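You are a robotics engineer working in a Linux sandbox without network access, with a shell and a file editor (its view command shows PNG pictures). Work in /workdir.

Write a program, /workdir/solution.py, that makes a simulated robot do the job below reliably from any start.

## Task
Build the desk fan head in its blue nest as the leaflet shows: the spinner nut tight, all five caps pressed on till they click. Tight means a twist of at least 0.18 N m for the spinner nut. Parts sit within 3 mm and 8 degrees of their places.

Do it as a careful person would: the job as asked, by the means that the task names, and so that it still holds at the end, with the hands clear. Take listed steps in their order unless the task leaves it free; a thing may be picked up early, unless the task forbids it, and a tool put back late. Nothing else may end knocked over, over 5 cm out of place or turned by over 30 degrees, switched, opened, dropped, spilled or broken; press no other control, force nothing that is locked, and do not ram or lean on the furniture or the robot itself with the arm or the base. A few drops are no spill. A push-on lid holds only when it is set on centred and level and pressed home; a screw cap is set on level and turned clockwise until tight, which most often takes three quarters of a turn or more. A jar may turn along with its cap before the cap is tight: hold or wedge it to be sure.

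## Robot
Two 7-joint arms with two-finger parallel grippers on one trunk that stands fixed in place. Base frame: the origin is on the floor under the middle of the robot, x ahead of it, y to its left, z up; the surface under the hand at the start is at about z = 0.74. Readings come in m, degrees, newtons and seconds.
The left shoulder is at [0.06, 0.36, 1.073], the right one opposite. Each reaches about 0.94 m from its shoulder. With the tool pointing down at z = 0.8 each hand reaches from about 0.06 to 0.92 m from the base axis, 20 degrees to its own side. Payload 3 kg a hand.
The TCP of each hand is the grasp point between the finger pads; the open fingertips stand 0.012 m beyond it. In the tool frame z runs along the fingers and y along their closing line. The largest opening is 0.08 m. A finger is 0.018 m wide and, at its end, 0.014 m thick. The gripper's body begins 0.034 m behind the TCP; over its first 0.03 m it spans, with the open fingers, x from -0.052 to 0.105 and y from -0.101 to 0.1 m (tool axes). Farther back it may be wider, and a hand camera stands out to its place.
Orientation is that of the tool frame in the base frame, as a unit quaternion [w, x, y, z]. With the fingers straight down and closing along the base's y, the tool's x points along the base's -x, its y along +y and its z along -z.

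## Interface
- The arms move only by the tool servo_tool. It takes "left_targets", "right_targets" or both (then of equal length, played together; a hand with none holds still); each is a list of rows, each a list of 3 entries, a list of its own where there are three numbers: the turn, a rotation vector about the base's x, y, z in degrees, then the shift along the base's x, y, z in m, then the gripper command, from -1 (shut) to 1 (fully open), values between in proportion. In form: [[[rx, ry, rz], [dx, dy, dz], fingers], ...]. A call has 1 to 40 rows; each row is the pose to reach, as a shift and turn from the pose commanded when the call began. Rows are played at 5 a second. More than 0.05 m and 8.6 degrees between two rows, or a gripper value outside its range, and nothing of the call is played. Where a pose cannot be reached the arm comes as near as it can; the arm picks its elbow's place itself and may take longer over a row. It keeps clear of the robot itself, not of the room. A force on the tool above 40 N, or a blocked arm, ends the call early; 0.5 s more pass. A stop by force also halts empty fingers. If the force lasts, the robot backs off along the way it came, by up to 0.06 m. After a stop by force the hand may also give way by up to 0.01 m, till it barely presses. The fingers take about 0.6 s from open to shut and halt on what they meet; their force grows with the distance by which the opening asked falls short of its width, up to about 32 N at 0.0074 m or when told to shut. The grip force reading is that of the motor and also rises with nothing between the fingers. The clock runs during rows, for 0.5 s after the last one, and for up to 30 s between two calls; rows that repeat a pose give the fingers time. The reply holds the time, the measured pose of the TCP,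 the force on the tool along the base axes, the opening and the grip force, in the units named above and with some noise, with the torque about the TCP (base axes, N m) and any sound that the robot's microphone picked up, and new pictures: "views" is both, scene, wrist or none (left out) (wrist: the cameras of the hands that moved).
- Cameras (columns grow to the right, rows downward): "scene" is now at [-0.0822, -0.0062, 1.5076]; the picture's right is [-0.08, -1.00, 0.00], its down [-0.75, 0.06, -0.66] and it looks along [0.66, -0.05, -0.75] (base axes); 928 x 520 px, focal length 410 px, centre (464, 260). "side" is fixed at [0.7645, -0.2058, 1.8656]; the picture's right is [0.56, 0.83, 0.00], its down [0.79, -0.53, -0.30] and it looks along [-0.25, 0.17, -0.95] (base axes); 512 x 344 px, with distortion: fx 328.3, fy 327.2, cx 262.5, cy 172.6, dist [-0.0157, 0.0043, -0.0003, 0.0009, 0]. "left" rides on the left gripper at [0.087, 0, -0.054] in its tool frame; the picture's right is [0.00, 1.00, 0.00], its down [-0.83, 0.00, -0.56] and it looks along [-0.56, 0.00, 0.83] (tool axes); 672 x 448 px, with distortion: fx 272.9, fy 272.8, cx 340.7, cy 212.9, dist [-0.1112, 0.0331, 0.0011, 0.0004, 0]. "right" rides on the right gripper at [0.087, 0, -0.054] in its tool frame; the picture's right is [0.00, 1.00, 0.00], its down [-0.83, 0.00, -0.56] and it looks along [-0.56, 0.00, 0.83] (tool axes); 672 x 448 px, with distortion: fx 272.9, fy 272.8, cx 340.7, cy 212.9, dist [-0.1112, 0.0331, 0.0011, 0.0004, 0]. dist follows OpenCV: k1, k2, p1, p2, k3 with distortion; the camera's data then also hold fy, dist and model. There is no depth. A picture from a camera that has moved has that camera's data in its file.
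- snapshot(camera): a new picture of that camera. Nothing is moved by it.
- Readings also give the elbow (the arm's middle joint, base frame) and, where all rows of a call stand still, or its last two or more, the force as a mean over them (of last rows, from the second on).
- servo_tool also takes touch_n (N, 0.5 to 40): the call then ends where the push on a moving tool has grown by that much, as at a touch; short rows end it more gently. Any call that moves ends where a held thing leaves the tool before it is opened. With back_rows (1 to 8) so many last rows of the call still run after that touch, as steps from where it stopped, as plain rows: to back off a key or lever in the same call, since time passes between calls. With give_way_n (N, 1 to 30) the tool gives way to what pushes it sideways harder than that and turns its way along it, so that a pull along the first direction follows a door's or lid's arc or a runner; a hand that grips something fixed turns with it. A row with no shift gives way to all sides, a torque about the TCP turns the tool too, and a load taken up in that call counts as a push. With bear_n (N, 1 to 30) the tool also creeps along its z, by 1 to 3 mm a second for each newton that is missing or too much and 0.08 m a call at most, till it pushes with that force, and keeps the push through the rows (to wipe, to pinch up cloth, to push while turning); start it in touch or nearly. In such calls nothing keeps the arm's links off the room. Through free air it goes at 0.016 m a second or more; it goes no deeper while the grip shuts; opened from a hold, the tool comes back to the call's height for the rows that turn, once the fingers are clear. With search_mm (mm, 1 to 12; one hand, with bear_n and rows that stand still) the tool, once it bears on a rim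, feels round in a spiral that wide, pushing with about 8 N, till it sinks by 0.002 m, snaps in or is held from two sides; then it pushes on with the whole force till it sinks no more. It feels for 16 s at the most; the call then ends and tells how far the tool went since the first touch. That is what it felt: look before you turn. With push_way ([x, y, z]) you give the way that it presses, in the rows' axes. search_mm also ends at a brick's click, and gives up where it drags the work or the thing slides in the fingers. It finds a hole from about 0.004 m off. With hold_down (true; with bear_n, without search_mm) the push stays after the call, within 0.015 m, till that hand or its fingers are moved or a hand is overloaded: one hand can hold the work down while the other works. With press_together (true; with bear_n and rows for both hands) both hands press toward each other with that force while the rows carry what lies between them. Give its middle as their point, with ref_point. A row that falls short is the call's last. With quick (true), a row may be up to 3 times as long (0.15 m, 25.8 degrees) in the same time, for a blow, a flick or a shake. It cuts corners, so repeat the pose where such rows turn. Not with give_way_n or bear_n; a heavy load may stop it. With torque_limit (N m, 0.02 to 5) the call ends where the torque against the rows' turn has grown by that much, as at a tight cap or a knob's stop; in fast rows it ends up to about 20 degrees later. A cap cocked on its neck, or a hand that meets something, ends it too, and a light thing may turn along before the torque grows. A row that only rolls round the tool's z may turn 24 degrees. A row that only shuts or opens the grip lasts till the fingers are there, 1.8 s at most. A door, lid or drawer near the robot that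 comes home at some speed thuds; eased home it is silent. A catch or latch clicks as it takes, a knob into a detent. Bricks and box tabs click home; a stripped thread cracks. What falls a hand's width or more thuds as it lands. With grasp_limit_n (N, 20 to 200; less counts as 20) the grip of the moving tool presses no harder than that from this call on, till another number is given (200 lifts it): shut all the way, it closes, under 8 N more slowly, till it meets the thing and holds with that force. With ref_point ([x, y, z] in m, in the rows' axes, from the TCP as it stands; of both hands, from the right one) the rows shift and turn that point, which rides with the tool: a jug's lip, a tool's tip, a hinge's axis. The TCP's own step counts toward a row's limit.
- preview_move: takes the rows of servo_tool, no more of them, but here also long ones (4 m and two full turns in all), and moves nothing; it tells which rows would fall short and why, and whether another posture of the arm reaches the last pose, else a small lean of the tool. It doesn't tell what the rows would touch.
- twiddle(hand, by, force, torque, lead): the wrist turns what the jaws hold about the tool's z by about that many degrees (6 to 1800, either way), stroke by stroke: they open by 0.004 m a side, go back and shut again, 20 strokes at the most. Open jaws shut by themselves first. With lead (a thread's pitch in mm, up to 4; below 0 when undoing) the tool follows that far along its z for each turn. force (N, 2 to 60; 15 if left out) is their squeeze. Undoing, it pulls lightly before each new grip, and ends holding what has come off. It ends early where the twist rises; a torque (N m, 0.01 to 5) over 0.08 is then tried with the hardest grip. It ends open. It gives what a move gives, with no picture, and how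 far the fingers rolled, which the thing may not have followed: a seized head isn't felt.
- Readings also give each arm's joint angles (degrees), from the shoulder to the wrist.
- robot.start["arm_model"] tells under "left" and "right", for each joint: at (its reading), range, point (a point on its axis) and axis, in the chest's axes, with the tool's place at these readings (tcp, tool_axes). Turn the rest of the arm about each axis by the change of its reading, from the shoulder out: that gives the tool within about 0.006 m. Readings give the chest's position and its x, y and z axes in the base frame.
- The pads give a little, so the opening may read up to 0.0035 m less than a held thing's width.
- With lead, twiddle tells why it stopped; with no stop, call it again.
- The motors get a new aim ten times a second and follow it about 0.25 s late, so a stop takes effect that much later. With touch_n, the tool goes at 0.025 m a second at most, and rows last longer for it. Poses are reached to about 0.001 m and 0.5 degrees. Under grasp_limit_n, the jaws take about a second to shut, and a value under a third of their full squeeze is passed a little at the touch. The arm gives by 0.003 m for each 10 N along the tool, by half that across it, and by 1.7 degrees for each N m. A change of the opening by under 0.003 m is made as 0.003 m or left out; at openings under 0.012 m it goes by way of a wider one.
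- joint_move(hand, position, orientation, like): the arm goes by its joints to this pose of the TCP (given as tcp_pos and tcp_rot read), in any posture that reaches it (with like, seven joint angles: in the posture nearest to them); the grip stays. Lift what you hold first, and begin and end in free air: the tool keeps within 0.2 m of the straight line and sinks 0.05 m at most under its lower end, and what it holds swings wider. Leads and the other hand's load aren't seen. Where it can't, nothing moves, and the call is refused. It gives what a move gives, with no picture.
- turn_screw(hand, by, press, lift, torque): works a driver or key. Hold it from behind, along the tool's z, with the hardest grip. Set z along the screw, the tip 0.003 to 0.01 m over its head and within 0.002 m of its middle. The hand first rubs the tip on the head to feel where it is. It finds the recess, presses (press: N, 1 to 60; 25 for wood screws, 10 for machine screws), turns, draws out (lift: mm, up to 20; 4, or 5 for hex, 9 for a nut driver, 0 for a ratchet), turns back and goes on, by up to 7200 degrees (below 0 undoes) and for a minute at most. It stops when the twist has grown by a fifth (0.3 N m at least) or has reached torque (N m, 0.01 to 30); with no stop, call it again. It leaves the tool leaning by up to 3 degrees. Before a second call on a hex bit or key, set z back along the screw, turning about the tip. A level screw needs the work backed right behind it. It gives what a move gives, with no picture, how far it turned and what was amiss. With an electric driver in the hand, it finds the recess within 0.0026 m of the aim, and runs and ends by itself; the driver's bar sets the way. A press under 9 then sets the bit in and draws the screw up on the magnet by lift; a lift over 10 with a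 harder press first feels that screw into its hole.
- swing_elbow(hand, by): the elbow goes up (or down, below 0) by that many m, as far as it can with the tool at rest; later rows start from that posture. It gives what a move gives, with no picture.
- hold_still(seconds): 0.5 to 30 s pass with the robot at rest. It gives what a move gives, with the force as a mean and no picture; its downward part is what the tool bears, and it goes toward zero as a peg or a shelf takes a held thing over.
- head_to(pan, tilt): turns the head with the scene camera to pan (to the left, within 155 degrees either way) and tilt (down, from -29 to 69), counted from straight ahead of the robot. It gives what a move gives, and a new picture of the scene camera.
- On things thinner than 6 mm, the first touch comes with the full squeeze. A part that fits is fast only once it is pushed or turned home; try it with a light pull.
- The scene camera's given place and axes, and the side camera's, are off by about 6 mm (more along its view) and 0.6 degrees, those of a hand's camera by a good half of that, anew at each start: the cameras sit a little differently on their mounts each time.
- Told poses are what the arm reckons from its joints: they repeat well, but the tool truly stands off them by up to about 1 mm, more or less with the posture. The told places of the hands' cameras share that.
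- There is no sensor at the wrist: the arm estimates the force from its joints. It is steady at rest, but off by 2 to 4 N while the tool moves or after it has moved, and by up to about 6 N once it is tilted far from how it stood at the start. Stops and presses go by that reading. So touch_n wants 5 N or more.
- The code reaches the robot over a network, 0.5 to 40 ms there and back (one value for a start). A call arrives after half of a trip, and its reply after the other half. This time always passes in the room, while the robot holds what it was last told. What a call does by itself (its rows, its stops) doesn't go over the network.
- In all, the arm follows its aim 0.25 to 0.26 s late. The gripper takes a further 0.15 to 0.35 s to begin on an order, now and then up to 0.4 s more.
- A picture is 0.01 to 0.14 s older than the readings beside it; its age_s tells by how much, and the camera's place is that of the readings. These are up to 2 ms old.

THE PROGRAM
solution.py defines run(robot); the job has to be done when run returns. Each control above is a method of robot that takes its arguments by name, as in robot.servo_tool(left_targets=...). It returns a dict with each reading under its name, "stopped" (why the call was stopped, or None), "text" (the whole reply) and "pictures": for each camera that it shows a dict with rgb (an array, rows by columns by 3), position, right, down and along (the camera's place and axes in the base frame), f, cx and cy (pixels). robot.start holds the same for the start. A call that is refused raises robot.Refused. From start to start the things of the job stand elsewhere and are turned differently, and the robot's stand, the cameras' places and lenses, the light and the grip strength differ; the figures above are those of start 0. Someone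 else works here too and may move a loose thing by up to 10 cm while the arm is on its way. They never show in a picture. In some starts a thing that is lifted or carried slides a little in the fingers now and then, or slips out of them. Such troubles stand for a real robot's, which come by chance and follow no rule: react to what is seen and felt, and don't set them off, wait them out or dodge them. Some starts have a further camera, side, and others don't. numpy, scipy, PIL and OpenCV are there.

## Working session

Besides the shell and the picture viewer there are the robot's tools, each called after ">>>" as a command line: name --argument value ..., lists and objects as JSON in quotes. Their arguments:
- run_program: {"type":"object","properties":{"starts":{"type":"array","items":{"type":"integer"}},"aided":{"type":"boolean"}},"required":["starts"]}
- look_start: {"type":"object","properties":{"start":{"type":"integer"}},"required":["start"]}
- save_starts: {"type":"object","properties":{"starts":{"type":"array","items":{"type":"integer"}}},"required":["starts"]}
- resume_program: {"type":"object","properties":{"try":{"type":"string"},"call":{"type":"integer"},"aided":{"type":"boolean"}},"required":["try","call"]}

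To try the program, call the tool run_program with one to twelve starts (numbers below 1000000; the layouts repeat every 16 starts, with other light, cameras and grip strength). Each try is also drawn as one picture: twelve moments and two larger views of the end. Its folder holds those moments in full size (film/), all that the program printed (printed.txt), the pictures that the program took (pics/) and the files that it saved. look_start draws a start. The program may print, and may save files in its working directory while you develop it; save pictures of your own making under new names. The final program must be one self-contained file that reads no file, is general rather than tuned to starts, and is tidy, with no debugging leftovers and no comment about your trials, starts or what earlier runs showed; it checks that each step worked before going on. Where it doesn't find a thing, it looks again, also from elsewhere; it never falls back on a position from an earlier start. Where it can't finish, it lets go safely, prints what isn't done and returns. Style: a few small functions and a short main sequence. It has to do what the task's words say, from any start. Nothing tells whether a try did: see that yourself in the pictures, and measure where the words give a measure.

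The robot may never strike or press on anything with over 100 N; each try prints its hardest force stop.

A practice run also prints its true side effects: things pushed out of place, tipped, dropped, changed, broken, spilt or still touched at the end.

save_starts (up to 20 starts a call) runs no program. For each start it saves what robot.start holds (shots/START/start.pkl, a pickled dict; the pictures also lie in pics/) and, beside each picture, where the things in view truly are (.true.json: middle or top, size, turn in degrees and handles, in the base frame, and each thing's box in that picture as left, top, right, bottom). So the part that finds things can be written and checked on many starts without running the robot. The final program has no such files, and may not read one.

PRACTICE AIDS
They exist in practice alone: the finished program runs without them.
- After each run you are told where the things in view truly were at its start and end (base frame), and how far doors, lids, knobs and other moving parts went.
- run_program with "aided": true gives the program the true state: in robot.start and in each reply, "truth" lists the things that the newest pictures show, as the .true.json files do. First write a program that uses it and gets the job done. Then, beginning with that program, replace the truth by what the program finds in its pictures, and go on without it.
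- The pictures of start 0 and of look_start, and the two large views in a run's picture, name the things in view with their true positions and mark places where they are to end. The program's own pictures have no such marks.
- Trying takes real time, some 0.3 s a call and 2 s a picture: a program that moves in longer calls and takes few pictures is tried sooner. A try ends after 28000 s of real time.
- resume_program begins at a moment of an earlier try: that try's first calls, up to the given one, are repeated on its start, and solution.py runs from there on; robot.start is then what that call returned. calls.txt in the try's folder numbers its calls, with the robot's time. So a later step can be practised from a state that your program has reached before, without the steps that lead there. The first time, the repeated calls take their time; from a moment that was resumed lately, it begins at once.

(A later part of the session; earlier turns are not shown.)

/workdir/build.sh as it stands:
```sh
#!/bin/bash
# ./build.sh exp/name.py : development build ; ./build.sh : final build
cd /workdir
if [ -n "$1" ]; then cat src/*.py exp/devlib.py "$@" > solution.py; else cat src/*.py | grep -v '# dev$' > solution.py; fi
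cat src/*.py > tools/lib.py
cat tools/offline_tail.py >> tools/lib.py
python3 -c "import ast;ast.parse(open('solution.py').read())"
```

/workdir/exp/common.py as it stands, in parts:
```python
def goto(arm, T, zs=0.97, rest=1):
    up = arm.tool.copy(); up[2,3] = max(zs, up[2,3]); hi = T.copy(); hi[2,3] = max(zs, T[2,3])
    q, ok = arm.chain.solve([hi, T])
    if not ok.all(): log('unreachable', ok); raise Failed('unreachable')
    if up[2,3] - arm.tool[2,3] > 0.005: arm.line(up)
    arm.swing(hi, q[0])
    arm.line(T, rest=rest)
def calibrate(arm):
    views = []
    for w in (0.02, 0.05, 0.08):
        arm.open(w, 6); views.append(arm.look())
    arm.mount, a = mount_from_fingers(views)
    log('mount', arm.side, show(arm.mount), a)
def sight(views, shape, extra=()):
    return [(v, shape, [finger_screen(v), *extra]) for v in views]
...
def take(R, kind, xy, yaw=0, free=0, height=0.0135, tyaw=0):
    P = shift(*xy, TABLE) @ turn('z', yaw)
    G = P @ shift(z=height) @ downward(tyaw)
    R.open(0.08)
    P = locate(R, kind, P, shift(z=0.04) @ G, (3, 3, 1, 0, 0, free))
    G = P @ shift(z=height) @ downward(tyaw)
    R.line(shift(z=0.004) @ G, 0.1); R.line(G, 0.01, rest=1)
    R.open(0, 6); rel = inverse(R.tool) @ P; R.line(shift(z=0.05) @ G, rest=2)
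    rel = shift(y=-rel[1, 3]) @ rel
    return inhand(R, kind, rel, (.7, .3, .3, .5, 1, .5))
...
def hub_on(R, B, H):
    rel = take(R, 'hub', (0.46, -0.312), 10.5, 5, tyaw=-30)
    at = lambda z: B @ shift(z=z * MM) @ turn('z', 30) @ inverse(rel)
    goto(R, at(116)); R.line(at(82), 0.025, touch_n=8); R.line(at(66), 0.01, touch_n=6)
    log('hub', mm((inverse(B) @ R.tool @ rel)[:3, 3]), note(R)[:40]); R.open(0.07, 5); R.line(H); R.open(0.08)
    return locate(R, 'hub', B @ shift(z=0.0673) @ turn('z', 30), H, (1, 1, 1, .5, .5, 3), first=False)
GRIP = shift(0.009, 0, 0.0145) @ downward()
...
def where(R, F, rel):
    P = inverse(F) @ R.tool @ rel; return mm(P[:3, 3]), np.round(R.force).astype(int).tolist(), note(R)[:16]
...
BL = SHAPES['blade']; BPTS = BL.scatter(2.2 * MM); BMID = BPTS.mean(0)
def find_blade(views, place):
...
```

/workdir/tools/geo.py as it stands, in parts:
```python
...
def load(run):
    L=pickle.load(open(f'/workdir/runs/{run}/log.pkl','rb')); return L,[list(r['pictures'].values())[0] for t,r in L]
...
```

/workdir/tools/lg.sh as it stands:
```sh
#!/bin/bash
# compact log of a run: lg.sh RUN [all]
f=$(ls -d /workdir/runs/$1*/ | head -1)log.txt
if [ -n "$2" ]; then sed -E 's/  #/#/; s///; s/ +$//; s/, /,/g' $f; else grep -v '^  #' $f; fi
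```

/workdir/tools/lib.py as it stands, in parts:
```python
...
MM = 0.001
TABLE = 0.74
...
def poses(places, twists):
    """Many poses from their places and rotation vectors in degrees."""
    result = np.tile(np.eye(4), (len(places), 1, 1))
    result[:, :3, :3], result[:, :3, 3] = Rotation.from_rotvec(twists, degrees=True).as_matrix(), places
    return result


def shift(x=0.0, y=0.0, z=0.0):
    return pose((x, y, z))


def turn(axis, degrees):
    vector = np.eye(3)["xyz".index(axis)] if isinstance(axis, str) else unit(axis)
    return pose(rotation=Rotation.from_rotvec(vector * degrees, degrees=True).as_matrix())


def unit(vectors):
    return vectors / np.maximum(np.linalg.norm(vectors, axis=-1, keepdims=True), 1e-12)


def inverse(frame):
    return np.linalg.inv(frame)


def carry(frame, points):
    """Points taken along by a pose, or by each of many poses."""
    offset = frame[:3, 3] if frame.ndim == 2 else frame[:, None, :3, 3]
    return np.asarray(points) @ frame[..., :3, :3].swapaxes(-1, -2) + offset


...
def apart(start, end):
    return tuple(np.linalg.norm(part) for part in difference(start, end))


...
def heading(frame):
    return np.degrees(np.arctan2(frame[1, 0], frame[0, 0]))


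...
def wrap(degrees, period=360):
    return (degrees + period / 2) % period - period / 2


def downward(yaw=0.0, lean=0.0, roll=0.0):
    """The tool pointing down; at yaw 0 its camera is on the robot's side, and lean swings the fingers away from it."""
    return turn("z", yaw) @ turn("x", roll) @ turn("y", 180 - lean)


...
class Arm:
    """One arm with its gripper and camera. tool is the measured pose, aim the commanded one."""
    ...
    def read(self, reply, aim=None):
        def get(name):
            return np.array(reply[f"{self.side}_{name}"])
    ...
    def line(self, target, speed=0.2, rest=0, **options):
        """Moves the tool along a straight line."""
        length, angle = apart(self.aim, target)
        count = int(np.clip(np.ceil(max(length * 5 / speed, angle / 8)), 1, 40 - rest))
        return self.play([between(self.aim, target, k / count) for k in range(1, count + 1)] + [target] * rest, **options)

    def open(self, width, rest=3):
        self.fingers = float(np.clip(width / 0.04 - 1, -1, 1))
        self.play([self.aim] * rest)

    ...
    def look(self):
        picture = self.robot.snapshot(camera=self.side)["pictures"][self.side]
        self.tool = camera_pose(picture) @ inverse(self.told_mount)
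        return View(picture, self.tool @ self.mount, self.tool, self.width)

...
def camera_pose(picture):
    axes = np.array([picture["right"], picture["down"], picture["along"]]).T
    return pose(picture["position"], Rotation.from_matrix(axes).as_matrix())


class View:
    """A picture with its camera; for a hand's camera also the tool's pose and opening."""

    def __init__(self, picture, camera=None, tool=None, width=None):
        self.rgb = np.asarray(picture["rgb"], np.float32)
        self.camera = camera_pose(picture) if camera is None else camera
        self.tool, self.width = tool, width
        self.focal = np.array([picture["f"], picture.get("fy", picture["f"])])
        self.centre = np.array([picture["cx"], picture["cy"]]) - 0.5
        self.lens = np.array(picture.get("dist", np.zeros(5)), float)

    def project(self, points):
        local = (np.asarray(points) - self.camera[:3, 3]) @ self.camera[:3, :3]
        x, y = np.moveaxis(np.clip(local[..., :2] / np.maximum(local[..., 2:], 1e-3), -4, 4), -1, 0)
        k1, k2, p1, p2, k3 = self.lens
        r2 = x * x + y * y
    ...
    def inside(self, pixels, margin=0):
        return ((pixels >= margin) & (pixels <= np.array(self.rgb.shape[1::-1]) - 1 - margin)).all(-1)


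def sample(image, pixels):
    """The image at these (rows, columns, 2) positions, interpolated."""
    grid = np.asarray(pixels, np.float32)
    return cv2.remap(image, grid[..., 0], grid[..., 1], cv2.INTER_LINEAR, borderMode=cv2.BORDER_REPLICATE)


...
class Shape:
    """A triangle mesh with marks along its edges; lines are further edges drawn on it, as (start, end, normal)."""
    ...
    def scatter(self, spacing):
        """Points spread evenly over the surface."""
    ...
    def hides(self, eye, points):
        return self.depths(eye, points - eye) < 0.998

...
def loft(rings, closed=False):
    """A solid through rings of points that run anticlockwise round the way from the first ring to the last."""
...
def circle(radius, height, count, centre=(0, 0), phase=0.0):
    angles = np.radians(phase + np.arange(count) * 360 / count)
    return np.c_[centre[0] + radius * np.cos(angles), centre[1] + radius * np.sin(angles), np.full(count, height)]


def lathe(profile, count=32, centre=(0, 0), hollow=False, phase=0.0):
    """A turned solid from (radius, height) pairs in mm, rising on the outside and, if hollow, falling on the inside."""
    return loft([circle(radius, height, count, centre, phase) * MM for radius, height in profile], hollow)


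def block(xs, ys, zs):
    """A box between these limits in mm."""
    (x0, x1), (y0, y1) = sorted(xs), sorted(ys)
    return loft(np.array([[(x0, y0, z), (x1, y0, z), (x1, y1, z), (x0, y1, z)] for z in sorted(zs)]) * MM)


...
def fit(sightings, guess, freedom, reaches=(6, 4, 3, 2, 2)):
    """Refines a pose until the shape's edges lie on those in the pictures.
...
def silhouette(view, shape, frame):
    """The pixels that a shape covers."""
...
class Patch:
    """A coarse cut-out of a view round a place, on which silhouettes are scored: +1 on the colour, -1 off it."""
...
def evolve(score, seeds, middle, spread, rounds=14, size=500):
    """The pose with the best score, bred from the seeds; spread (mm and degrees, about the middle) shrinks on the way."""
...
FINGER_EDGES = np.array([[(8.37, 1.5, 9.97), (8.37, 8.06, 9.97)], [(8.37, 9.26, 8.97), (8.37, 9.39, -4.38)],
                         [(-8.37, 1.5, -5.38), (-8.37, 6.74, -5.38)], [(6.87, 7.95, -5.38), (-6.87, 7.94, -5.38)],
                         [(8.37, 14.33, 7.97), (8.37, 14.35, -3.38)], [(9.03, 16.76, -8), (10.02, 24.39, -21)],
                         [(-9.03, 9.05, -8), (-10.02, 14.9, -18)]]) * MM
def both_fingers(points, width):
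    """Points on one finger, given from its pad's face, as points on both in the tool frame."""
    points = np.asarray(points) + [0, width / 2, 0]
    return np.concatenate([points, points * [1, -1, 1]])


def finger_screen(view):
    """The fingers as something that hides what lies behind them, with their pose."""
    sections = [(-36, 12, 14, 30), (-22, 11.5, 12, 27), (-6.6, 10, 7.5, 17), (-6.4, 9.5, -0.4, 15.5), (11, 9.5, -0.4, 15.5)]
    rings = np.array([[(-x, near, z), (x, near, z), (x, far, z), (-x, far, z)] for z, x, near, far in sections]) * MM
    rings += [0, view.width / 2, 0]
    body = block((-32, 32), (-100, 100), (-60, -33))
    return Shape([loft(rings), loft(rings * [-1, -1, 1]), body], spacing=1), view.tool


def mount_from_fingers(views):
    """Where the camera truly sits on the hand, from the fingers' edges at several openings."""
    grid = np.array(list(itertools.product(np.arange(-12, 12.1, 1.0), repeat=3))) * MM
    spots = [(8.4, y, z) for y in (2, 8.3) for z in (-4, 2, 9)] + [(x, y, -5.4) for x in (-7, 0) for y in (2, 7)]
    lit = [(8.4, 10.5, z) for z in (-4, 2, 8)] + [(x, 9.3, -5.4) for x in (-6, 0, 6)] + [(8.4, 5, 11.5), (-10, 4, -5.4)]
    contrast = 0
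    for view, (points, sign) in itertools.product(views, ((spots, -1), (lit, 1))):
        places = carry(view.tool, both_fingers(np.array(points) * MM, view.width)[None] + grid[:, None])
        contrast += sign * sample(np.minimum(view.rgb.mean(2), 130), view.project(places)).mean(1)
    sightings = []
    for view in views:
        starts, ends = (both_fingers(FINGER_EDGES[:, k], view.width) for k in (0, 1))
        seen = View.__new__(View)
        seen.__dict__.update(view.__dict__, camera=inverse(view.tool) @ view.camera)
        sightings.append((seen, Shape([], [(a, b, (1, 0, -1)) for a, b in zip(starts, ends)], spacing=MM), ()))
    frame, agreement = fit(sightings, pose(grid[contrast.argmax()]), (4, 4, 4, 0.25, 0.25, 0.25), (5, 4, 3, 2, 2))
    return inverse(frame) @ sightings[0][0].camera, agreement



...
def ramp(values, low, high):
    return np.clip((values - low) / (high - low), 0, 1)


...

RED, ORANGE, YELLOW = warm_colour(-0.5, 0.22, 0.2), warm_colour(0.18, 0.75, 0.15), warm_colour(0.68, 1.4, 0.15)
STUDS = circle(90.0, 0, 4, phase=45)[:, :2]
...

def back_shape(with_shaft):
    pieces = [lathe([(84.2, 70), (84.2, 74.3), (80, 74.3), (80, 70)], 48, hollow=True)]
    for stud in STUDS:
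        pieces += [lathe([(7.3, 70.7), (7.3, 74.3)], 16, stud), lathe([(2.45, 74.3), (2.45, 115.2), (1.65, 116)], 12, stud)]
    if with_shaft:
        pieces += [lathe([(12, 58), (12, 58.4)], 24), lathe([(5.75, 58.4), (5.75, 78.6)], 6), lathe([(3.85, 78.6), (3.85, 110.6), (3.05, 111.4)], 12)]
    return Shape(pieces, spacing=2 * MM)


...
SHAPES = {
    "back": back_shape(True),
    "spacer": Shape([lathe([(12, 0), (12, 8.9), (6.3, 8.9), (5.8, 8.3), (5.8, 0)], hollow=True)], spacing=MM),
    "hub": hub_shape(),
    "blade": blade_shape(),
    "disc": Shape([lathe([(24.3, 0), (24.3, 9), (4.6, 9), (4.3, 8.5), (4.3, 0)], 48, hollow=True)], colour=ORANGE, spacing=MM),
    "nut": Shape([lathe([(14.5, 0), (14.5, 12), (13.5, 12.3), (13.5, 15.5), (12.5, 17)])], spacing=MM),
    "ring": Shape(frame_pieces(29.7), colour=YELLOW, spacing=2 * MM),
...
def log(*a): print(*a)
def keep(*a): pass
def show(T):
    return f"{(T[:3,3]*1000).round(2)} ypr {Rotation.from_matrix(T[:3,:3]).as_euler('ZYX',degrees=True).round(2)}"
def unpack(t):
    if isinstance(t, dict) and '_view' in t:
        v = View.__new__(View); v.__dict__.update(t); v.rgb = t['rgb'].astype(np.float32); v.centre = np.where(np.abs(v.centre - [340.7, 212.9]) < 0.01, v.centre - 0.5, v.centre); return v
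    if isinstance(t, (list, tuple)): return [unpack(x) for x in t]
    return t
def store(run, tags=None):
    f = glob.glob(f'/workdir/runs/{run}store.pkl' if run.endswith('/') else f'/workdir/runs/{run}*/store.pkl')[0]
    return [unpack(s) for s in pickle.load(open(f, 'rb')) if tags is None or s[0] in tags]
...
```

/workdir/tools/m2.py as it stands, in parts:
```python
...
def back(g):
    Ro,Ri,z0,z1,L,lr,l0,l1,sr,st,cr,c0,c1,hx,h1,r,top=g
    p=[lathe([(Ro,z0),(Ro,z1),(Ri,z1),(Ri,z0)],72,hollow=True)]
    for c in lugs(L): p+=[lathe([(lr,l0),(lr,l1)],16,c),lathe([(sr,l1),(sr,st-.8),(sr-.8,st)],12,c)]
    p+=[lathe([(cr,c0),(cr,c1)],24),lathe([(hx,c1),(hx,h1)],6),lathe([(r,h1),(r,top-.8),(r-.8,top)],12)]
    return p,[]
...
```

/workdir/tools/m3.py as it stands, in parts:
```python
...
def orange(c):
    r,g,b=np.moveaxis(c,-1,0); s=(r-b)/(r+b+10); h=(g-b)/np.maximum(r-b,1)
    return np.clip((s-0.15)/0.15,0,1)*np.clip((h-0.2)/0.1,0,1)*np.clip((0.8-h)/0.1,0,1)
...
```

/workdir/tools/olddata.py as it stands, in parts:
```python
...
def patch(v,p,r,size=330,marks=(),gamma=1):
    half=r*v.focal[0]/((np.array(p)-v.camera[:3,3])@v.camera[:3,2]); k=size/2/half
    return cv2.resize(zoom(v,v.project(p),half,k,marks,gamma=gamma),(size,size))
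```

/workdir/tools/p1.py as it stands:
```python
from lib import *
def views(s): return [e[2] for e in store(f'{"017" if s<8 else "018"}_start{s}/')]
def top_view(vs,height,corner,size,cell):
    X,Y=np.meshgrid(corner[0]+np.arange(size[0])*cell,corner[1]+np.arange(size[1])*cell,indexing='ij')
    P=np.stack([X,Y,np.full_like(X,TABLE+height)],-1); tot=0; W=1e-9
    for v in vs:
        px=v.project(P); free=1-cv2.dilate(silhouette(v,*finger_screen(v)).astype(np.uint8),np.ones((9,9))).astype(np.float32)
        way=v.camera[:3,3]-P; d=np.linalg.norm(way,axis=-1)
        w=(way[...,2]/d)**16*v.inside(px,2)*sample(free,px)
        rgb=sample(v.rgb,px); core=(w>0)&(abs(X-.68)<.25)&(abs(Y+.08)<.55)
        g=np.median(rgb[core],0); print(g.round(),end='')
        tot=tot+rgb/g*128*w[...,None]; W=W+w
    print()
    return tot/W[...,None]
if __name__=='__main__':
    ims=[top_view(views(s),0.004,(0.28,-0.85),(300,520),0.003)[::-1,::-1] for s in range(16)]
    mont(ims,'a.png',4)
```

View /workdir/tmp/a.png

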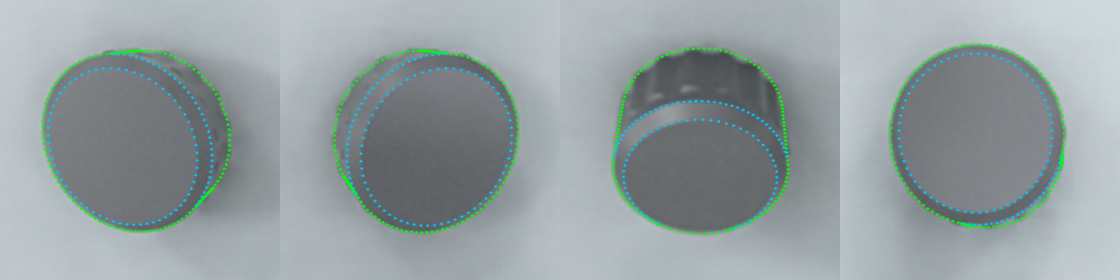

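```bash
cd /workdir && python3 - <<'E'
s=open('src/60_parts.py').read()
s=s.replace('''Shape([lathe([(14.5, 0), (14.5, 12), (13.5, 12.3), (13.5, 15.5), (12.5, 17)])], spacing=MM)''','''Shape([lathe([(14.4, 0), (14.4, 14.9), (12.5, 17)])], spacing=MM)''')
s=s.replace('''    "back": back_shape(True),
''','''    "back": back_shape(),
    "rack": Shape([block((-35, 35), (-168, 168), (0, 3)), block((-29, -10.4), (-145, 145), (3, 22)), block((13, 32), (-135, 152), (3, 13.5))],
                  spacing=3 * MM),
    "leaflet": Shape([loft([block((-4, 190), (-220, 220), (0, 1))[0][:4], block((145, 175), (-220, 220), (268, 269))[0][:4]])], spacing=1),
''')
s=s.replace("def back_shape(with_shaft):","def back_shape():").replace("""    if with_shaft:
        pieces += [lathe([(12, 58), (12, 58.4)], 24), lathe([(5.75, 58.4), (5.75, 78.6)], 6), lathe([(3.85, 78.6), (3.85, 110.6), (3.05, 111.4)], 12)]
    return Shape(pieces, spacing=2 * MM)""","""    shaft = [lathe([(12, 58), (12, 58.4)], 24), lathe([(5.75, 58.4), (5.75, 78.6)], 6), lathe([(3.85, 78.6), (3.85, 110.6), (3.05, 111.4)], 12)]
    return Shape(pieces + shaft, spacing=2 * MM)""")
s=s.replace('''RED, ORANGE, YELLOW =''','''def dark(pixels):
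    return ramp(pixels.max(-1), 110, 45)


def white(pixels):
    return ramp(pixels.min(-1), 128, 180)


def cream(pixels):
    return ramp(pixels[..., 0] / (pixels[..., 2] + 1), 1.03, 1.1) * ramp(pixels.min(-1), 70, 100)


RED, ORANGE, YELLOW =''')
s+='''BULKS = {**SHAPES, "back": Shape(SHAPES["back"].pieces + [lathe([(60, 52), (82, 70), (60, 60)]), block((-48, 48), (-62, 62), (0, 52))], spacing=1),
         "guard": Shape(SHAPES["guard"].pieces + [lathe([(82, 2), (75, 9), (64, 17), (18, 22)])], spacing=1)}
CLOUDS = {kind: shape.scatter({"leaflet": 14, "back": 4, "rack": 4, "guard": 4, "ring": 4}.get(kind, 2.2) * MM) for kind, shape in BULKS.items()}
BLADE_MIDDLE = CLOUDS["blade"].mean(0)
LYING = turn("y", 16.6) @ turn("x", -44.3)


class Thing:
    """Something on the bench or on the fan."""

    def __init__(self, kind, frame):
        self.kind, self.frame = kind, frame

    def cloud(self):
        return carry(self.frame, CLOUDS[self.kind])

    def middle(self):
        return self.cloud().mean(0)
'''
open('src/60_parts.py','w').write(s)

s=open('src/55_calibrate.py').read()
a=s.index("def finger_screen"); b=s.index("def mount_from")
s=s[:a]+'''def finger_shape(width):
    """The fingers and the palm, as something that hides what lies behind it."""
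    sections = [(-36, 12, 14, 30), (-22, 11.5, 12, 27), (-6.6, 10, 7.5, 17), (-6.4, 9.5, -0.4, 15.5), (11, 9.5, -0.4, 15.5)]
    rings = np.array([[(-x, near, z), (x, near, z), (x, far, z), (-x, far, z)] for z, x, near, far in sections]) * MM
    rings += [0, width / 2, 0]
    return Shape([loft(rings), loft(rings * [-1, -1, 1]), block((-20, 20), (-100, 100), (-60, -34))], spacing=1)


'''+s[b:]
s=s.replace('''    contrast = 0
''','''    contrast, sightings = 0, []
    for view in views:
        view.camera = inverse(view.tool) @ view.camera
        starts, ends = (both_fingers(FINGER_EDGES[:, k], view.width) for k in (0, 1))
        sightings.append((view, Shape([], [(a, b, (1, 0, -1)) for a, b in zip(starts, ends)], spacing=MM), ()))
''').replace("places = carry(view.tool, both_fingers(np.array(points) * MM, view.width)[None] + grid[:, None])","places = both_fingers(np.array(points) * MM, view.width) + grid[:, None]")
a=s.index("    sightings = []\n"); b=s.index("    frame, agreement")
s=s[:a]+s[b:].replace("sightings[0][0].camera","views[0].camera").rstrip()+"\n"
open('src/55_calibrate.py','w').write(s)

s=open('src/50_fit.py').read()
s=s.rstrip()+'''


def locate(views, shape, guess, freedom, screens=(), reaches=(6, 4, 3, 2, 2)):
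    """fit for one shape in views of the hands' cameras."""
    return fit([(view, shape, [*view.screens, *screens]) for view in views], guess, freedom, reaches)

'''
open('src/50_fit.py','w').write(s)
s=open('src/30_view.py').read()
s=s.replace('''    """A picture with its camera; for a hand's camera also the tool's pose and opening."""

    def __init__(self, picture, camera=None, tool=None, width=None):
        self.rgb = np.asarray(picture["rgb"], np.float32)
        self.camera = camera_pose(picture) if camera is None else camera
        self.tool, self.width = tool, width
''','''    """A picture of a hand's camera with the poses of camera and tool; screens are the shapes that block its sight."""

    def __init__(self, picture, camera, tool, width):
        self.rgb = np.asarray(picture["rgb"], np.float32)
        self.camera, self.tool, self.width = camera, tool, width
        self.screens = [(finger_shape(width), tool)]
''')
open('src/30_view.py','w').write(s)
s=open('tools/offline_tail.py').read()
s=s.replace("v.centre - 0.5, v.centre); return v","v.centre - 0.5, v.centre); v.screens = [finger_screen(v)]; return v").replace("def unpack","def finger_screen(v): return finger_shape(v.width), v.tool\ndef unpack")
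open('tools/offline_tail.py','w').write(s)
E
cat > src/70_find.py <<'E'


# ---------------------------------------------------------------- finding things

def band(x, y, inner, outer):
    return (np.hypot(x, y) >= inner) & (np.hypot(x, y) < outer)


def lugs(x, y, radius):
    return band(np.abs(x) - STUDS[0, 0], np.abs(y) - STUDS[0, 1], 0, radius)


def rim_sign(x, y):
    return band(x, y, 80, 85) | lugs(x, y, 7), band(x, y, 88, 95) & ~lugs(x, y, 11)


def hub_sign(x, y):
    holes = band(x, y, 0, 5) | band(x, y, 16, 22) & (np.abs(wrap(np.degrees(np.arctan2(y, x)), 60)) < 13)
    return holes, band(x, y, 0, 25) & ~holes


def rack_sign(x, y):
    plate = (np.abs(x) < 35) & (np.abs(y) < 168)
    return plate, (np.abs(x) < 60) & (np.abs(y) < 193) & ~plate


def leaflet_sign(x, y):
    sheet = (np.abs(x - 12) < 12) & (np.abs(y) < 212)
    return sheet, (np.abs(x + 3) < 27) & (np.abs(y) < 240) & ~sheet


def round_sign(hole, radius):
    return lambda x, y: (band(x, y, hole + 0.5 * bool(hole), radius), band(x, y, 0, hole - 1) | band(x, y, radius + 5, radius + 8))


# For each kind as seen from above: its colour, the height (mm) at which it shows, a function that gives the areas with and
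# without that colour, the grid's cell (mm) and the turns to try.
SIGNS = {
    "back": (dark, 72, rim_sign, 2, range(-45, 45, 3)),
    "leaflet": (cream, 4, leaflet_sign, 4, range(-30, 31, 2)),
    "rack": (cream, 10, rack_sign, 3, range(-90, 90, 3)),
    "ring": (YELLOW, 28, rim_sign, 2, range(-45, 45, 3)),
    "guard": (dark, 3, rim_sign, 2, range(-45, 45, 3)),
    "disc": (ORANGE, 9, round_sign(4.6, 24), 1.5, [0]),
    "hub": (dark, 12, hub_sign, 1.5, range(-30, 30, 6)),
    "nut": (dark, 14, round_sign(0, 14), 1.5, [0]),
    "spacer": (white, 9, round_sign(6, 12), 1.5, [0]),
    "centre cap": (YELLOW, 9, round_sign(0, 17), 1.5, [0]),
    "stud cap": (RED, 12, round_sign(0, 7), 1.5, [0]),
    "blade": (ORANGE, 12, lambda x, y: (band(x, y, 0, 20), None), 3, [0]),
}


def shade(view, screens, grow=7):
    """1 where any of these shapes is in the picture, else 0."""
    mask = np.zeros(view.rgb.shape[:2], np.float32)
    for shape, frame in screens:
        mask[silhouette(view, shape, frame)] = 1
    return cv2.dilate(mask, np.ones((grow, grow)))


def screens_of(things, kinds):
    return [(BULKS[thing.kind], thing.frame) for thing in things if thing.kind in kinds]


def top_view(views, area, height, cell, things=(), blank=()):
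    """The area as seen from straight above, sharp at that height, with the bench at grey 128: places, colours and cover.

    The blank shapes and what no view shows come out as plain bench.
    """
    ticks = [np.arange(low, high, cell * MM) for low, high in area]
    places = np.stack([*np.meshgrid(*ticks, indexing="ij"), np.full([len(axis) for axis in ticks], TABLE + height * MM)], -1)
    colours, cover = 128e-12, 1e-12
    for view in views:
        pixels = view.project(places)
        free = (1 - shade(view, view.screens + screens_of(things, ["leaflet"]))) * (1 - 0.999 * shade(view, screens_of(things, ["back", "guard"])))
        weight = unit(view.camera[:3, 3] - places)[..., 2] ** 14 * view.inside(pixels, 2) * sample(free, pixels)
        if (weight > 1e-4).any():
            picture = sample(view.rgb, pixels)
            picture *= 128 / np.median(picture[weight > 1e-4][:, 1])
            picture += (128 - picture) * sample(shade(view, blank, 5), pixels)[..., None]
            colours, cover = colours + picture * weight[..., None], cover + weight
    return places, np.broadcast_to(colours / np.expand_dims(cover, -1), places.shape), cover


def candidates(kind, views, area, things, count):
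    """The likeliest poses of a kind of thing in the area, with their scores, away from the known things."""
    colour, height, sign, cell, yaws = SIGNS[kind]
    wider = np.array(area) + np.array([-1, 1]) * (0.1 if len(yaws) > 10 else 0.03)
    places, picture, _ = top_view(views, wider, height, cell, things, screens_of(things, ["disc", "blade"] * (kind == "blade")))
    ticks = np.arange(-(252 // cell), 252 // cell + 1) * cell
    grid = np.stack([*np.meshgrid(ticks, ticks, indexing="ij"), np.zeros((len(ticks),) * 2)], -1)
    scores, shown = [], np.float32(colour(picture))
    for yaw in yaws:
        on, off = sign(*np.moveaxis(carry(turn("z", -yaw), grid), -1, 0)[:2])
        kernel = on / on.sum() - (0 if off is None else off / off.sum())
        trim = int(min(np.flatnonzero(kernel.any(axis))[0] for axis in (0, 1))) - 1
        scores.append(cv2.filter2D(shown, -1, kernel[trim:-trim, trim:-trim], borderType=cv2.BORDER_CONSTANT))
    best = np.max(scores, 0)
    allowed = ((places[..., :2] >= np.array(area)[:, 0]) & (places[..., :2] <= np.array(area)[:, 1])).all(-1)
    peaks = np.argwhere(allowed & (best > 0.08) & (best == cv2.dilate(best, np.ones((11, 11)))))
    low = np.concatenate([np.zeros((1, 3))] + [thing.cloud() for thing in things if kind != "blade" or thing.kind == "leaflet"])
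    low = low[low[:, 2] < TABLE + 45 * MM, :2]
    peaks = [(i, j) for i, j in sorted(peaks.tolist(), key=lambda peak: -best[tuple(peak)])[:60]
             if np.linalg.norm(low - places[i, j, :2], axis=1).min() > 5 * MM][:count]
    return [(shift(*places[i, j, :2], TABLE) @ turn("z", yaws[np.argmax([score[i, j] for score in scores])]), best[i, j]) for i, j in peaks]


def best_views(views, place, things=(), count=3):
    """The views that show this place most steeply and freely."""
    around = place + circle(20 * MM, 0, 6)

    def worth(view):
        eye, seen = view.camera[:3, 3], view.inside(view.project(around), 6)
        for shape, frame in view.screens + screens_of(things, ["back", "leaflet"]):
            seen &= ~shape.hides(carry(inverse(frame), eye), carry(inverse(frame), around))
        return (seen.mean() + 0.05 * view.inside(view.project(place))) * unit(eye - place)[2] ** 2

    ranked = sorted(((worth(view), index) for index, view in enumerate(views)), reverse=True)[:count]
    return [views[index] for value, index in ranked if value > 0.3 * ranked[0][0]]


def refine(thing, views, things):
    """Fits a thing that lies on the bench to the views; gives its pose and how well they agree."""
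    views = best_views(views, thing.middle(), things)
    freedom = {"blade": (3, 3, 3, 6, 6, 6), "rack": (3, 3, 1, 0, 0, 1)}.get(thing.kind, (4, 4, 0.7, 0, 0, 3 * (len(SIGNS[thing.kind][4]) > 1)))
    near = [other for other in things if other.kind == "rack" or np.linalg.norm(other.middle() - thing.middle()) < 0.08]
    return locate(views, SHAPES[thing.kind], thing.frame, freedom, screens_of(near, set(SHAPES) - {"back"}))


def search_blade(views, place, things):
    """The pose in which a blade near this place covers the most orange."""
    place, points = place + [0, 0, 12 * MM], CLOUDS["blade"]
    patches = [Patch(view, place, ORANGE, view.screens + screens_of(things, ["rack"]), ignore=shade(view, screens_of(things, ["blade", "disc"]), 3))
               for view in best_views(views, place, things)]
    resting = [turn("z", yaw) @ rest for yaw in range(0, 360, 15) for rest in (LYING, np.eye(4))]
    seeds = np.concatenate([resting * 4, poses(np.zeros((1200, 3)), Rotation.random(1200, 0).as_rotvec(degrees=True))]) @ shift(*-BLADE_MIDDLE)
    random = np.random.default_rng(0)
    seeds[:, :2, 3] += place[:2] + random.normal(size=(len(seeds), 2)) * 4 * MM
    seeds[:, 2, 3] += TABLE - carry(seeds, points[::9])[..., 2].min(1) + (random.random(len(seeds)) < 0.35) * 10 * MM

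    def score(frames):
        sunk = np.maximum(TABLE - carry(frames, points[::9])[..., 2].min(1) - MM, 0) / MM
        return sum(patch.score(points, frames) for patch in patches) / max(len(patches), 1) - 30 * sunk

    return evolve(score, seeds, BLADE_MIDDLE, np.array([3, 3, 3, 10, 10, 10]))[0]


def find(kind, views, area, things):
    """One more thing of this kind in the area, besides the known things, or None."""
    found = []
    for frame, score in candidates(kind, views, area, things, 4):
        if kind == "leaflet":
            return Thing(kind, frame) if score > 0.3 else None
        if kind == "blade":
            frame = search_blade(views, frame[:3, 3], things)
        for guess in [frame, frame @ turn("z", 180)][:1 + (kind == "rack")]:
            fitted, agreement = refine(Thing(kind, guess), views, things)
            log('   cand', kind, show(fitted), round(score, 2), round(agreement, 2))  # dev
            found += [(agreement + score, Thing(kind, fitted))] * int(agreement > 0.35)
        if found and (kind == "blade" or score > 0.5 and agreement > 0.6):
            break
    return max(found, key=lambda entry: entry[0])[1] if found else None


def bench_area(views, back):
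    """The limits in x and y of the grey top round the fan."""
    centre = back.frame[:2, 3]
    places, picture, cover = top_view(views, ((centre[0] - 0.4, centre[0] + 0.2), (centre[1] - 0.8, centre[1] + 0.8)), 0, 5)
    picture = cv2.blur(picture, (3, 3))
    tint = np.abs(2 * picture[..., 1] - picture[..., 0] - picture[..., 2]) / (picture[..., 1] + 1)
    grey = np.where((tint < 0.045) & (picture[..., 1] > 85), 1.0, -1.0) * (cover > 1e-6)
    rows, columns = np.cumsum(grey[:, 70:-70].mean(1)), np.cumsum(grey[50:].mean(0))
    return (places[rows[:60].argmin(), 0, 0], centre[0] + 0.3), (places[0, columns[:130].argmin(), 1], places[0, 190 + columns[190:].argmax(), 1])
E
./build.sh; cd tools; cat > p2.py <<'E'
from p1 import *
import lib, json, sys
NAMES={'spacer ring':'spacer','impeller hub':'hub','fan blade':'blade','clamp disc':'disc','rim ring':'ring','wire front guard':'guard','spinner nut':'nut','stud cap':'stud cap','centre cap':'centre cap'}
def truth(s):
    allt={}
    for f in glob.glob(f'../shots/{s}/pics/*.true.json'):
        for t in json.load(open(f))['things']:
            if t['name'] in NAMES: allt[(NAMES[t['name']],tuple(t['centre']))]=t
    return allt
def balanced(s):
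    S=store(f'{"017" if s<8 else "018"}_start{s}/')
    for side in ('left','right'):
        vs=[e[2] for e in S if e[1]==side]
        g=np.median(lib.top_view(vs,((.5,.9),(-.5,.4)),0,10)[1].reshape(-1,3),0) if 0 else None
        pl,pic,cov=lib.top_view(vs,((.5,.9),(-.5,.4)),0,10); g=np.median(pic[cov>1e-3],0)
        for v in vs: v.rgb*=np.float32(g[1]/g)
    return [e[2] for e in S]
LOG=[]; lib.log=lambda *a: LOG.append(' '.join(map(str,a)))
def survey(s):
    vs=balanced(s); back=find('back',vs,((.4,1.),(-.5,.4)),[]); things=[back]; area=bench_area(vs,back); miss=[]
    wide=np.array(area)+[-.01,.01]
    for kind in ['leaflet','rack','ring','guard','disc','hub','nut','spacer','centre cap']+['stud cap']*4+['blade']*6:
        t=find(kind,vs,((back.frame[0,3]+.12,1.3),area[1]) if kind=='leaflet' else wide,things)
        if t: things.append(t)
        else: miss.append(kind)
    return vs,things,area,miss
if __name__=='__main__':
  for s in map(int,sys.argv[1:]):
    t0=time.time(); LOG.clear(); vs,things,area,miss=survey(s); B=things[0].frame; bad=[]
    for (kind,c),t in truth(s).items():
        d=min([np.linalg.norm(carry(x.frame,(0.0238,0,0.0066) if kind=='blade' else (0,0,0))[:2]-c[:2]) for x in things if x.kind==kind]+[1])
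        if d>0.003: bad.append((kind,c,round(d*1e3)))
    rel=lambda k:[(tuple(((x.frame[:2,3]-B[:2,3])*1e3).round().astype(int).tolist()),round(heading(x.frame))) for x in things if x.kind==k]
    print(s,round(time.time()-t0),(B[:3,3]*1e3).round().tolist(),round(heading(B),1),((np.array(area)-B[:2,3:])*1e3).round().ravel().tolist(),rel('rack'),rel('leaflet'),'MISS',miss,'BAD',bad)
    pickle.dump(([(t.kind,t.frame) for t in things],area),open(f'../tmp/world{s}.pkl','wb')); open(f'../tmp/find{s}.txt','w').write('\n'.join(LOG))
E
export OMP_NUM_THREADS=1 OPENBLAS_NUM_THREADS=1; (python3 p2.py 0 1 2 3 4 5 6 7 > ../tmp/o1 2>&1 & python3 p2.py 8 9 10 11 12 13 14 15 > ../tmp/o2 2>&1; wait); cat ../tmp/o1 ../tmp/o2
```

```text
0 11 [606.0, -70.0, 739.0] 0.0 [-225.0, 300.0, -605.0, 600.0] [((-138, 259), 0)] [((252, 123), 0)] MISS [] BAD []
1 10 [756.0, -170.0, 739.0] -0.2 [-225.0, 300.0, -605.0, 600.0] [((-138, 260), 0)] [] MISS ['leaflet'] BAD []
2 11 [704.0, -169.0, 739.0] -0.1 [-225.0, 300.0, -605.0, 600.0] [((-138, 259), 0)] [((248, -1), -2)] MISS [] BAD []
3 11 [606.0, -171.0, 737.0] 0.1 [-225.0, 300.0, -600.0, 600.0] [((-139, 260), 0)] [((264, -44), 0)] MISS [] BAD []
4 11 [605.0, -70.0, 739.0] 0.0 [-225.0, 300.0, -605.0, 600.0] [((-139, 258), 0)] [((224, 111), 10)] MISS [] BAD []
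5 10 [755.0, -121.0, 738.0] -0.1 [-225.0, 300.0, -605.0, 600.0] [((-138, 260), 0)] [((216, 79), -8)] MISS [] BAD []
6 11 [653.0, -19.0, 739.0] -0.1 [-225.0, 300.0, -600.0, 600.0] [((-137, 260), 0)] [((264, 24), 0)] MISS [] BAD []
7 12 [604.0, -68.0, 739.0] -0.1 [-220.0, 300.0, -600.0, 600.0] [((-138, 260), 0)] [((260, 84), 0)] MISS [] BAD [('blade', (0.78, -0.079, 0.748), 3)]
8 11 [605.0, -70.0, 738.0] 0.1 [-225.0, 300.0, -605.0, 600.0] [((-138, 260), 0)] [((224, 19), 2)] MISS [] BAD []
9 11 [655.0, -20.0, 739.0] 0.0 [-225.0, 300.0, -600.0, 600.0] [((-138, 260), 0)] [((244, 52), -6)] MISS [] BAD []
10 11 [654.0, -70.0, 740.0] -0.1 [-225.0, 300.0, -605.0, 600.0] [((-138, 260), 0)] [((252, 55), -4)] MISS [] BAD []
11 11 [555.0, -121.0, 740.0] -0.0 [-220.0, 300.0, -605.0, 600.0] [((-138, 260), 0)] [((256, 51), 2)] MISS [] BAD []
12 11 [754.0, -70.0, 739.0] 0.1 [-225.0, 300.0, -605.0, 600.0] [((-137, 260), 0)] [] MISS ['leaflet'] BAD []
13 11 [655.0, -219.0, 739.0] -0.1 [-225.0, 300.0, -605.0, 600.0] [((-139, 261), 0)] [((260, -93), -4)] MISS [] BAD []
14 12 [756.0, -70.0, 739.0] 0.0 [-225.0, 300.0, -605.0, 600.0] [((-139, 259), 0)] [] MISS ['leaflet'] BAD []
15 11 [605.0, -169.0, 738.0] -0.2 [-225.0, 300.0, -600.0, 600.0] [((-138, 258), 0)] [((232, -44), 0)] MISS [] BAD []
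```

```bash
cd /workdir/tools && python3 - <<'E'
from lib import *
import re,collections
st=collections.defaultdict(list)
for s in range(16):
    for l in open(f'../tmp/find{s}.txt'):
        m=re.match(r'\s*cand (.*?) \[.*\] (\S+) (\S+)$',l); st[m[1]].append((round(float(m[2]),2),float(m[3])))
for k,v in st.items():
    v=sorted(v,key=lambda x:-x[0]-x[1]); n={'stud cap':64,'blade':96}.get(k,16); print(k,len(v),'worst true',v[n-3:n],'best false',v[n:n+3], 'min agr',min(a for _,a in v[:n]))
n=0
for s in range(16):
    W,area=pickle.load(open(f'../tmp/world{s}.pkl','rb')); B=W[0][1]
    for k,F in W:
        if k!='blade': continue
        y,p,r=Rotation.from_matrix(F[:3,:3]).as_euler('ZYX',degrees=True)
        if abs(p-16.6)<5 and abs(r+44)<7: n+=1; continue
        if abs(p)<5 and abs(r)<8: continue
        print(s,((F[:3,3]-B[:3,3]*[1,1,0]-[0,0,.74])*1e3).round().tolist(),round(y),round(p),round(r))
print(n)
from scipy.spatial import ConvexHull
V=np.concatenate([v for v,f in SHAPES['blade'].pieces]); H=ConvexHull(V)
com=np.array([0.0175,0,0.0065])
# rest directions by descent of the COM height
D=unit(np.random.default_rng(0).normal(size=(3000,3)))
h=lambda D:(D@com-(D@V[H.vertices].T).min(1))
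for k in range(1500):
    E=unit(D+np.random.normal(size=D.shape)*0.02); b=h(E)<h(D); D[b]=E[b]
C=collections.Counter((int(round(np.degrees(-np.arcsin(d[0]))/4)*4),int(round(np.degrees(np.arctan2(d[1],d[2]))/4)*4),round(float(z)*1e3)) for d,z in zip(D,h(D))); print(C.most_common(10))
E
```

```text
back 16 worst true [(0.6, 0.7), (0.64, 0.65), (0.6, 0.65)] best false [] min agr 0.65
rack 128 worst true [(0.9, 0.5), (0.8, 0.58), (0.66, 0.71)] best false [(0.86, 0.51), (0.81, 0.54), (0.85, 0.5)] min agr 0.5
ring 16 worst true [(0.65, 0.89), (0.67, 0.84), (0.53, 0.87)] best false [] min agr 0.76
guard 16 worst true [(0.65, 0.84), (0.72, 0.75), (0.66, 0.79)] best false [] min agr 0.75
disc 16 worst true [(0.93, 0.8), (0.92, 0.8), (0.92, 0.78)] best false [] min agr 0.78
hub 16 worst true [(0.67, 0.91), (0.57, 0.97), (0.68, 0.84)] best false [] min agr 0.82
nut 16 worst true [(0.63, 0.89), (0.56, 0.93), (0.53, 0.91)] best false [] min agr 0.85
spacer 22 worst true [(0.73, 0.75), (0.39, 0.81), (0.25, 0.42)] best false [(0.19, 0.23), (0.13, 0.27), (0.17, 0.2)] min agr 0.42
centre cap 16 worst true [(0.66, 0.86), (0.77, 0.72), (0.62, 0.79)] best false [] min agr 0.72
stud cap 64 worst true [(0.89, 0.72), (0.93, 0.67), (0.72, 0.72)] best false [] min agr 0.67
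blade 96 worst true [(0.74, 0.79), (0.74, 0.79), (0.71, 0.78)] best false [] min agr 0.72
0 [-143.0, 440.0, 5.0] -51 -9 -79
1 [-192.0, 97.0, 5.0] 116 1 -80
2 [-57.0, 409.0, 7.0] -163 -5 -74
4 [-87.0, 397.0, 7.0] -117 -5 -72
4 [-20.0, 144.0, 11.0] -37 5 -63
4 [-140.0, 174.0, 16.0] 95 5 4
6 [-139.0, 314.0, 12.0] -37 -3 -67
6 [-177.0, 393.0, 11.0] -102 10 -11
7 [-191.0, 82.0, 4.0] 108 -3 -80
8 [-135.0, 361.0, 14.0] -16 6 -64
9 [-70.0, 203.0, 7.0] -133 1 -64
9 [-195.0, 268.0, 11.0] -94 19 -34
11 [-85.0, 201.0, 9.0] 154 -12 -64
12 [-89.0, 126.0, 10.0] 107 0 -42
14 [-72.0, 356.0, 5.0] -142 -8 -77
14 [-204.0, 395.0, 11.0] -62 9 -5
15 [-194.0, 274.0, 7.0] 108 0 -82
53
[((4, 136, 8), 1465), ((20, -36, 10), 602), ((-8, -80, 11), 298), ((16, -44, 10), 212), ((-12, -80, 11), 172), ((16, -40, 10), 99), ((8, -56, 11), 8), ((-88, -112, 22), 5), ((12, -52, 10), 5), ((0, -64, 11), 4)]
```

```bash
cd /workdir && sed -i 's/^def goto/def finger_screen(v): return v.screens[0]\ndef goto/; s/^def locate(/def locate0(/; s/= locate(R/= locate0(R/; s/return locate(R/return locate0(R/' exp/common.py && cat > exp/e9.py <<'E'
def flat_blade(arm):
    v = arm.look(); base = v.tool @ downward(); z = TABLE + 0.0102 - base[2, 3]
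    seeds = np.array([base @ shift(x * MM, 0, z + dz * MM) @ turn('y', p) for x in range(-14, 10, 2) for dz in (0, 2) for p in (0, 4, 8, 12, 16)])
    pa = Patch(v, v.tool[:3, 3], ORANGE, v.screens, 1.9 * MM)
    best = seeds[np.argsort(-pa.score(BPTS, seeds))[:4]]
    F, a = max((locate([v], BL, s, (3, .3, 1, .7, 4, .7), reaches=(5, 3, 2, 2)) for s in best), key=lambda e: e[1]); keep('held', [v], F)
    return F, a
def experiment(robot):
    A, R = Arm(robot, 'left'), Arm(robot, 'right')
    goto(A, shift(0.4, 0.45, 1.05) @ downward()); calibrate(A)
    place = np.array([0.537, 0.507, 0.748]); home = shift(0.6, 0.48, TABLE) @ turn('z', -90)
    for trial in range(14):
        A.open(0.036)
        views = around(A, shift(*place[:2], 0.81) @ downward(-90), ((-70, 35), (-20, 0)), first=apart(A.tool, shift(*place))[0] > 0.2)
        P, a = find_blade(views, place)
        at = lambda h: shift(*P[:2, 3], TABLE) @ turn('z', heading(P)) @ shift(4 * MM, 0.002, h * MM) @ downward()
        G = at(15.5); tr = []
        A.line(shift(z=0.03) @ G); A.line(G, 0.025, rest=1, touch_n=8)
        for w in (23, 20, 17, 14, 0) if trial % 2 else (22, 18, 14, 0):
            A.open(w * MM, 4); tr.append(f"{A.width * 1e3:.1f}" + 'S' * bool(A.reply['stopped']))
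        out = []
        for k, h in enumerate((23.5, 23.5, 23.5) if trial % 4 < 2 else (20, 23.5, 23.5)):
            if A.width < 0.005: break
            F, b = flat_blade(A); Q = downward() @ inverse(A.tool) @ F
            out.append(f"w{A.width*1e3:.1f} x{Q[0,3]*1e3:.1f} z{Q[2,3]*1e3:.1f} p{-np.degrees(np.arcsin(Q[2,0])):.0f} a{b:.2f}")
            if abs(Q[0, 3] + 0.009) < 0.0015 and Q[2, 3] < -0.012: break
            T = A.aim @ shift(x=-(Q[0, 3] + 0.009)); T[2, 3] = TABLE + h * MM
            A.open(0.0152, 4); A.line(T, 0.02, rest=1); out.append(f"({A.width*1e3:.1f})"); A.open(0, 5); out.append('S' * bool(A.reply['stopped']))
        log(trial, round(a, 2), ' '.join(tr), '|', ' '.join(out), A.width)
        T = home @ shift(z=0.06) @ downward(); z = A.tool[2, 3] - TABLE; held = A.width > 0.005
        if not held: A.open(0.036)
        A.line(shift(z=0.04) @ A.aim); place = carry(P, BMID)
        if held: A.line(T); A.line(home @ shift(z=z + 0.002) @ downward(), 0.05); place = carry(home, (0.015, 0, 0.008)); A.open(0.04, 5); A.line(T)
E
./build.sh exp/common.py exp/e9.py
```

```text
(no output)
```

>>> run_program --starts '[9]'

```text
start 9: the program ran to its end; ended at 514 s after 408 calls; force stops 2, the hardest at 40 N; side effects: none; picture: runs/023_start9/film.png
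truly, at the start (base frame, m): spacer ring middle [0.583, -0.256, 0.744], turned 87.0 degrees; impeller hub middle [0.548, -0.319, 0.746], turned -20.0 degrees; fan blade middle [0.537, 0.507, 0.748], turned -112.0 degrees; fan blade middle [0.521, 0.315, 0.769], turned 0.0 degrees; fan blade middle [0.462, 0.223, 0.749], turned -94.0 degrees; fan blade middle [0.799, 0.092, 0.748], turned -128.0 degrees; fan blade middle [0.573, 0.161, 0.751], turned -133.0 degrees; fan blade middle [0.497, -0.026, 0.748], turned -3.0 degrees; clamp disc middle [0.735, -0.487, 0.744], turned 7.0 degrees; rim ring middle [0.729, 0.32, 0.755], turned -111.0 degrees; wire front guard middle [0.716, -0.296, 0.759], turned -78.0 degrees; spinner nut middle [0.679, 0.126, 0.748], turned -130.0 degrees; stud cap middle [0.515, -0.088, 0.747], turned 74.0 degrees; stud cap middle [0.568, -0.188, 0.747], turned -15.0 degrees; stud cap middle [0.58, -0.141, 0.747], turned 73.0 degrees; stud cap middle [0.474, -0.415, 0.747], turned -73.0 degrees
truly, at the end (base frame, m): spacer ring middle [0.583, -0.256, 0.744], turned 87.0 degrees; impeller hub middle [0.548, -0.319, 0.746], turned -20.0 degrees; fan blade middle [0.601, 0.456, 0.748], turned -92.0 degrees; fan blade middle [0.521, 0.315, 0.769], turned 0.0 degrees; fan blade middle [0.462, 0.223, 0.749], turned -94.0 degrees; fan blade middle [0.799, 0.092, 0.748], turned -128.0 degrees; fan blade middle [0.573, 0.161, 0.751], turned -133.0 degrees; fan blade middle [0.497, -0.026, 0.748], turned -3.0 degrees; clamp disc middle [0.735, -0.487, 0.744], turned 7.0 degrees; rim ring middle [0.729, 0.32, 0.755], turned -111.0 degrees; wire front guard middle [0.716, -0.296, 0.759], turned -78.0 degrees; spinner nut middle [0.679, 0.126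, 0.748], turned -130.0 degrees; stud cap middle [0.515, -0.088, 0.747], turned 74.0 degrees; stud cap middle [0.568, -0.188, 0.747], turned -15.0 degrees; stud cap middle [0.58, -0.141, 0.747], turned 73.0 degrees; stud cap middle [0.474, -0.415, 0.747], turned -73.0 degrees
```

```bash
cd /workdir && tools/lg.sh 023 | sed -E "s/ +/ /g" | cut -c1-240
```

```text
mount left [ 85.71 -2.29 -51.68] ypr [ 89.95 0.09 -34.14] 0.9185864334503753
0 0.82 22.2 18.3 12.3 12.0 | w12.0 x-1.7 z-3.7 p4 a0.34 (15.0) w11.4 x-1.8 z-12.4 p4 a0.54 (15.3) w11.4 x-4.3 z-11.3 p5 a0.51 (15.3) 0.0114
1 0.78 22.7 19.8 12.9 12.0 12.0 | w12.0 x2.5 z-2.9 p8 a0.40 (15.0) w12.0 x5.8 z-10.5 p10 a0.38 (15.0) w11.4 x-2.2 z-11.4 p4 a0.49 (16.1) 0.0113
2 0.78 18.5S 18.5 12.0 12.0 | w12.0 x1.7 z-4.3 p6 a0.49 (15.1) w12.1 x0.7 z-7.8 p6 a0.38 (15.1) w11.4 x4.8 z-13.5 p4 a0.47 (15.3) 0.0113
3 0.74 22.9 19.9 16.8 12.0 12.1 | w12.1 x3.8 z-3.3 p8 a0.41 (15.0) w12.1 x4.4 z-7.6 p0 a0.55 (15.2) w11.4 x3.8 z-11.0 p5 a0.41 (15.0) 0.0114
4 0.77 18.7S 17.8 12.0 12.0 | w12.0 x1.4 z-3.7 p6 a0.46 (15.0) w11.4 x5.6 z-12.5 p4 a0.48 (15.3) w11.3 x1.8 z-11.4 p3 a0.56 (15.3) 0.0114
5 0.76 23.1 20.3 15.3 12.0 12.0 | w12.0 x-0.4 z-4.0 p6 a0.52 (15.1) w11.4 x-0.9 z-11.3 p5 a0.49 (15.1) w11.3 x-3.2 z-11.4 p7 a0.45 (15.3) 0.0113
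6 0.78 18.7S 17.5 12.0 12.1 | w12.1 x1.9 z-2.9 p7 a0.44 (15.2) w11.4 x-2.1 z-8.0 p1 a0.54 (15.3) w11.4 x4.4 z-12.7 p6 a0.46 (17.2) 0.0166
7 0.72 23.4 17.4S 17.5 12.0 12.0 | w12.0 x1.4 z-3.2 p4 a0.43 (15.0) w11.4 x-1.2 z-9.5 p4 a0.50 (15.6) w11.4 x-1.2 z-11.1 p4 a0.49 (15.3) 0.0114
8 0.77 18.6S 17.8 12.0 12.0 | w12.0 x-1.5 z-3.7 p5 a0.49 (15.0) w11.4 x-1.7 z-10.0 p9 a0.43 (15.0) w11.3 x-4.0 z-12.9 p4 a0.60 (15.3) 0.0113
9 0.77 22.7 19.8 16.8 12.0 12.0 | w12.0 x4.9 z-4.3 p4 a0.42 (15.1) w11.4 x2.5 z-12.2 p5 a0.49 (15.3) w11.4 x-0.8 z-11.2 p3 a0.53 (17.2) 0.0166
10 0.78 21.7 17.7 12.0 12.0 | w12.0 x-3.8 z-3.6 p5 a0.49 (15.0) w12.0 x-3.8 z-8.3 p4 a0.55 (15.0) w11.3 x-6.0 z-11.3 p7 a0.55 (15.0) 0.0112
11 0.79 23.3 20.2 17.2 12.2 12.0 | w12.0 x0.5 z-5.3 p5 a0.56 (15.0) w11.3 x-0.8 z-9.3 p1 a0.54 (15.3) w11.4 x-2.8 z-11.7 p4 a0.53 (15.3) 0.0114
12 0.79 22.1 18.2 12.0 12.0 | w12.0 x1.8 z-2.6 p4 a0.47 (15.0) w12.0 x7.5 z-9.4 p12 a0.48 (16.5) w16.1 x0.9 z-14.1 p15 a0.06 (17.8) 0.0166
13 0.77 23.3 18.3S 17.0 12.0 12.0 | w12.0 x1.2 z-3.8 p6 a0.48 (15.0) w11.4 x4.9 z-13.5 p5 a0.49 (17.2) w16.8 x8.1 z-14.4 p17 a0.07 (17.2) 0.0168
cpu 5.263701038
```

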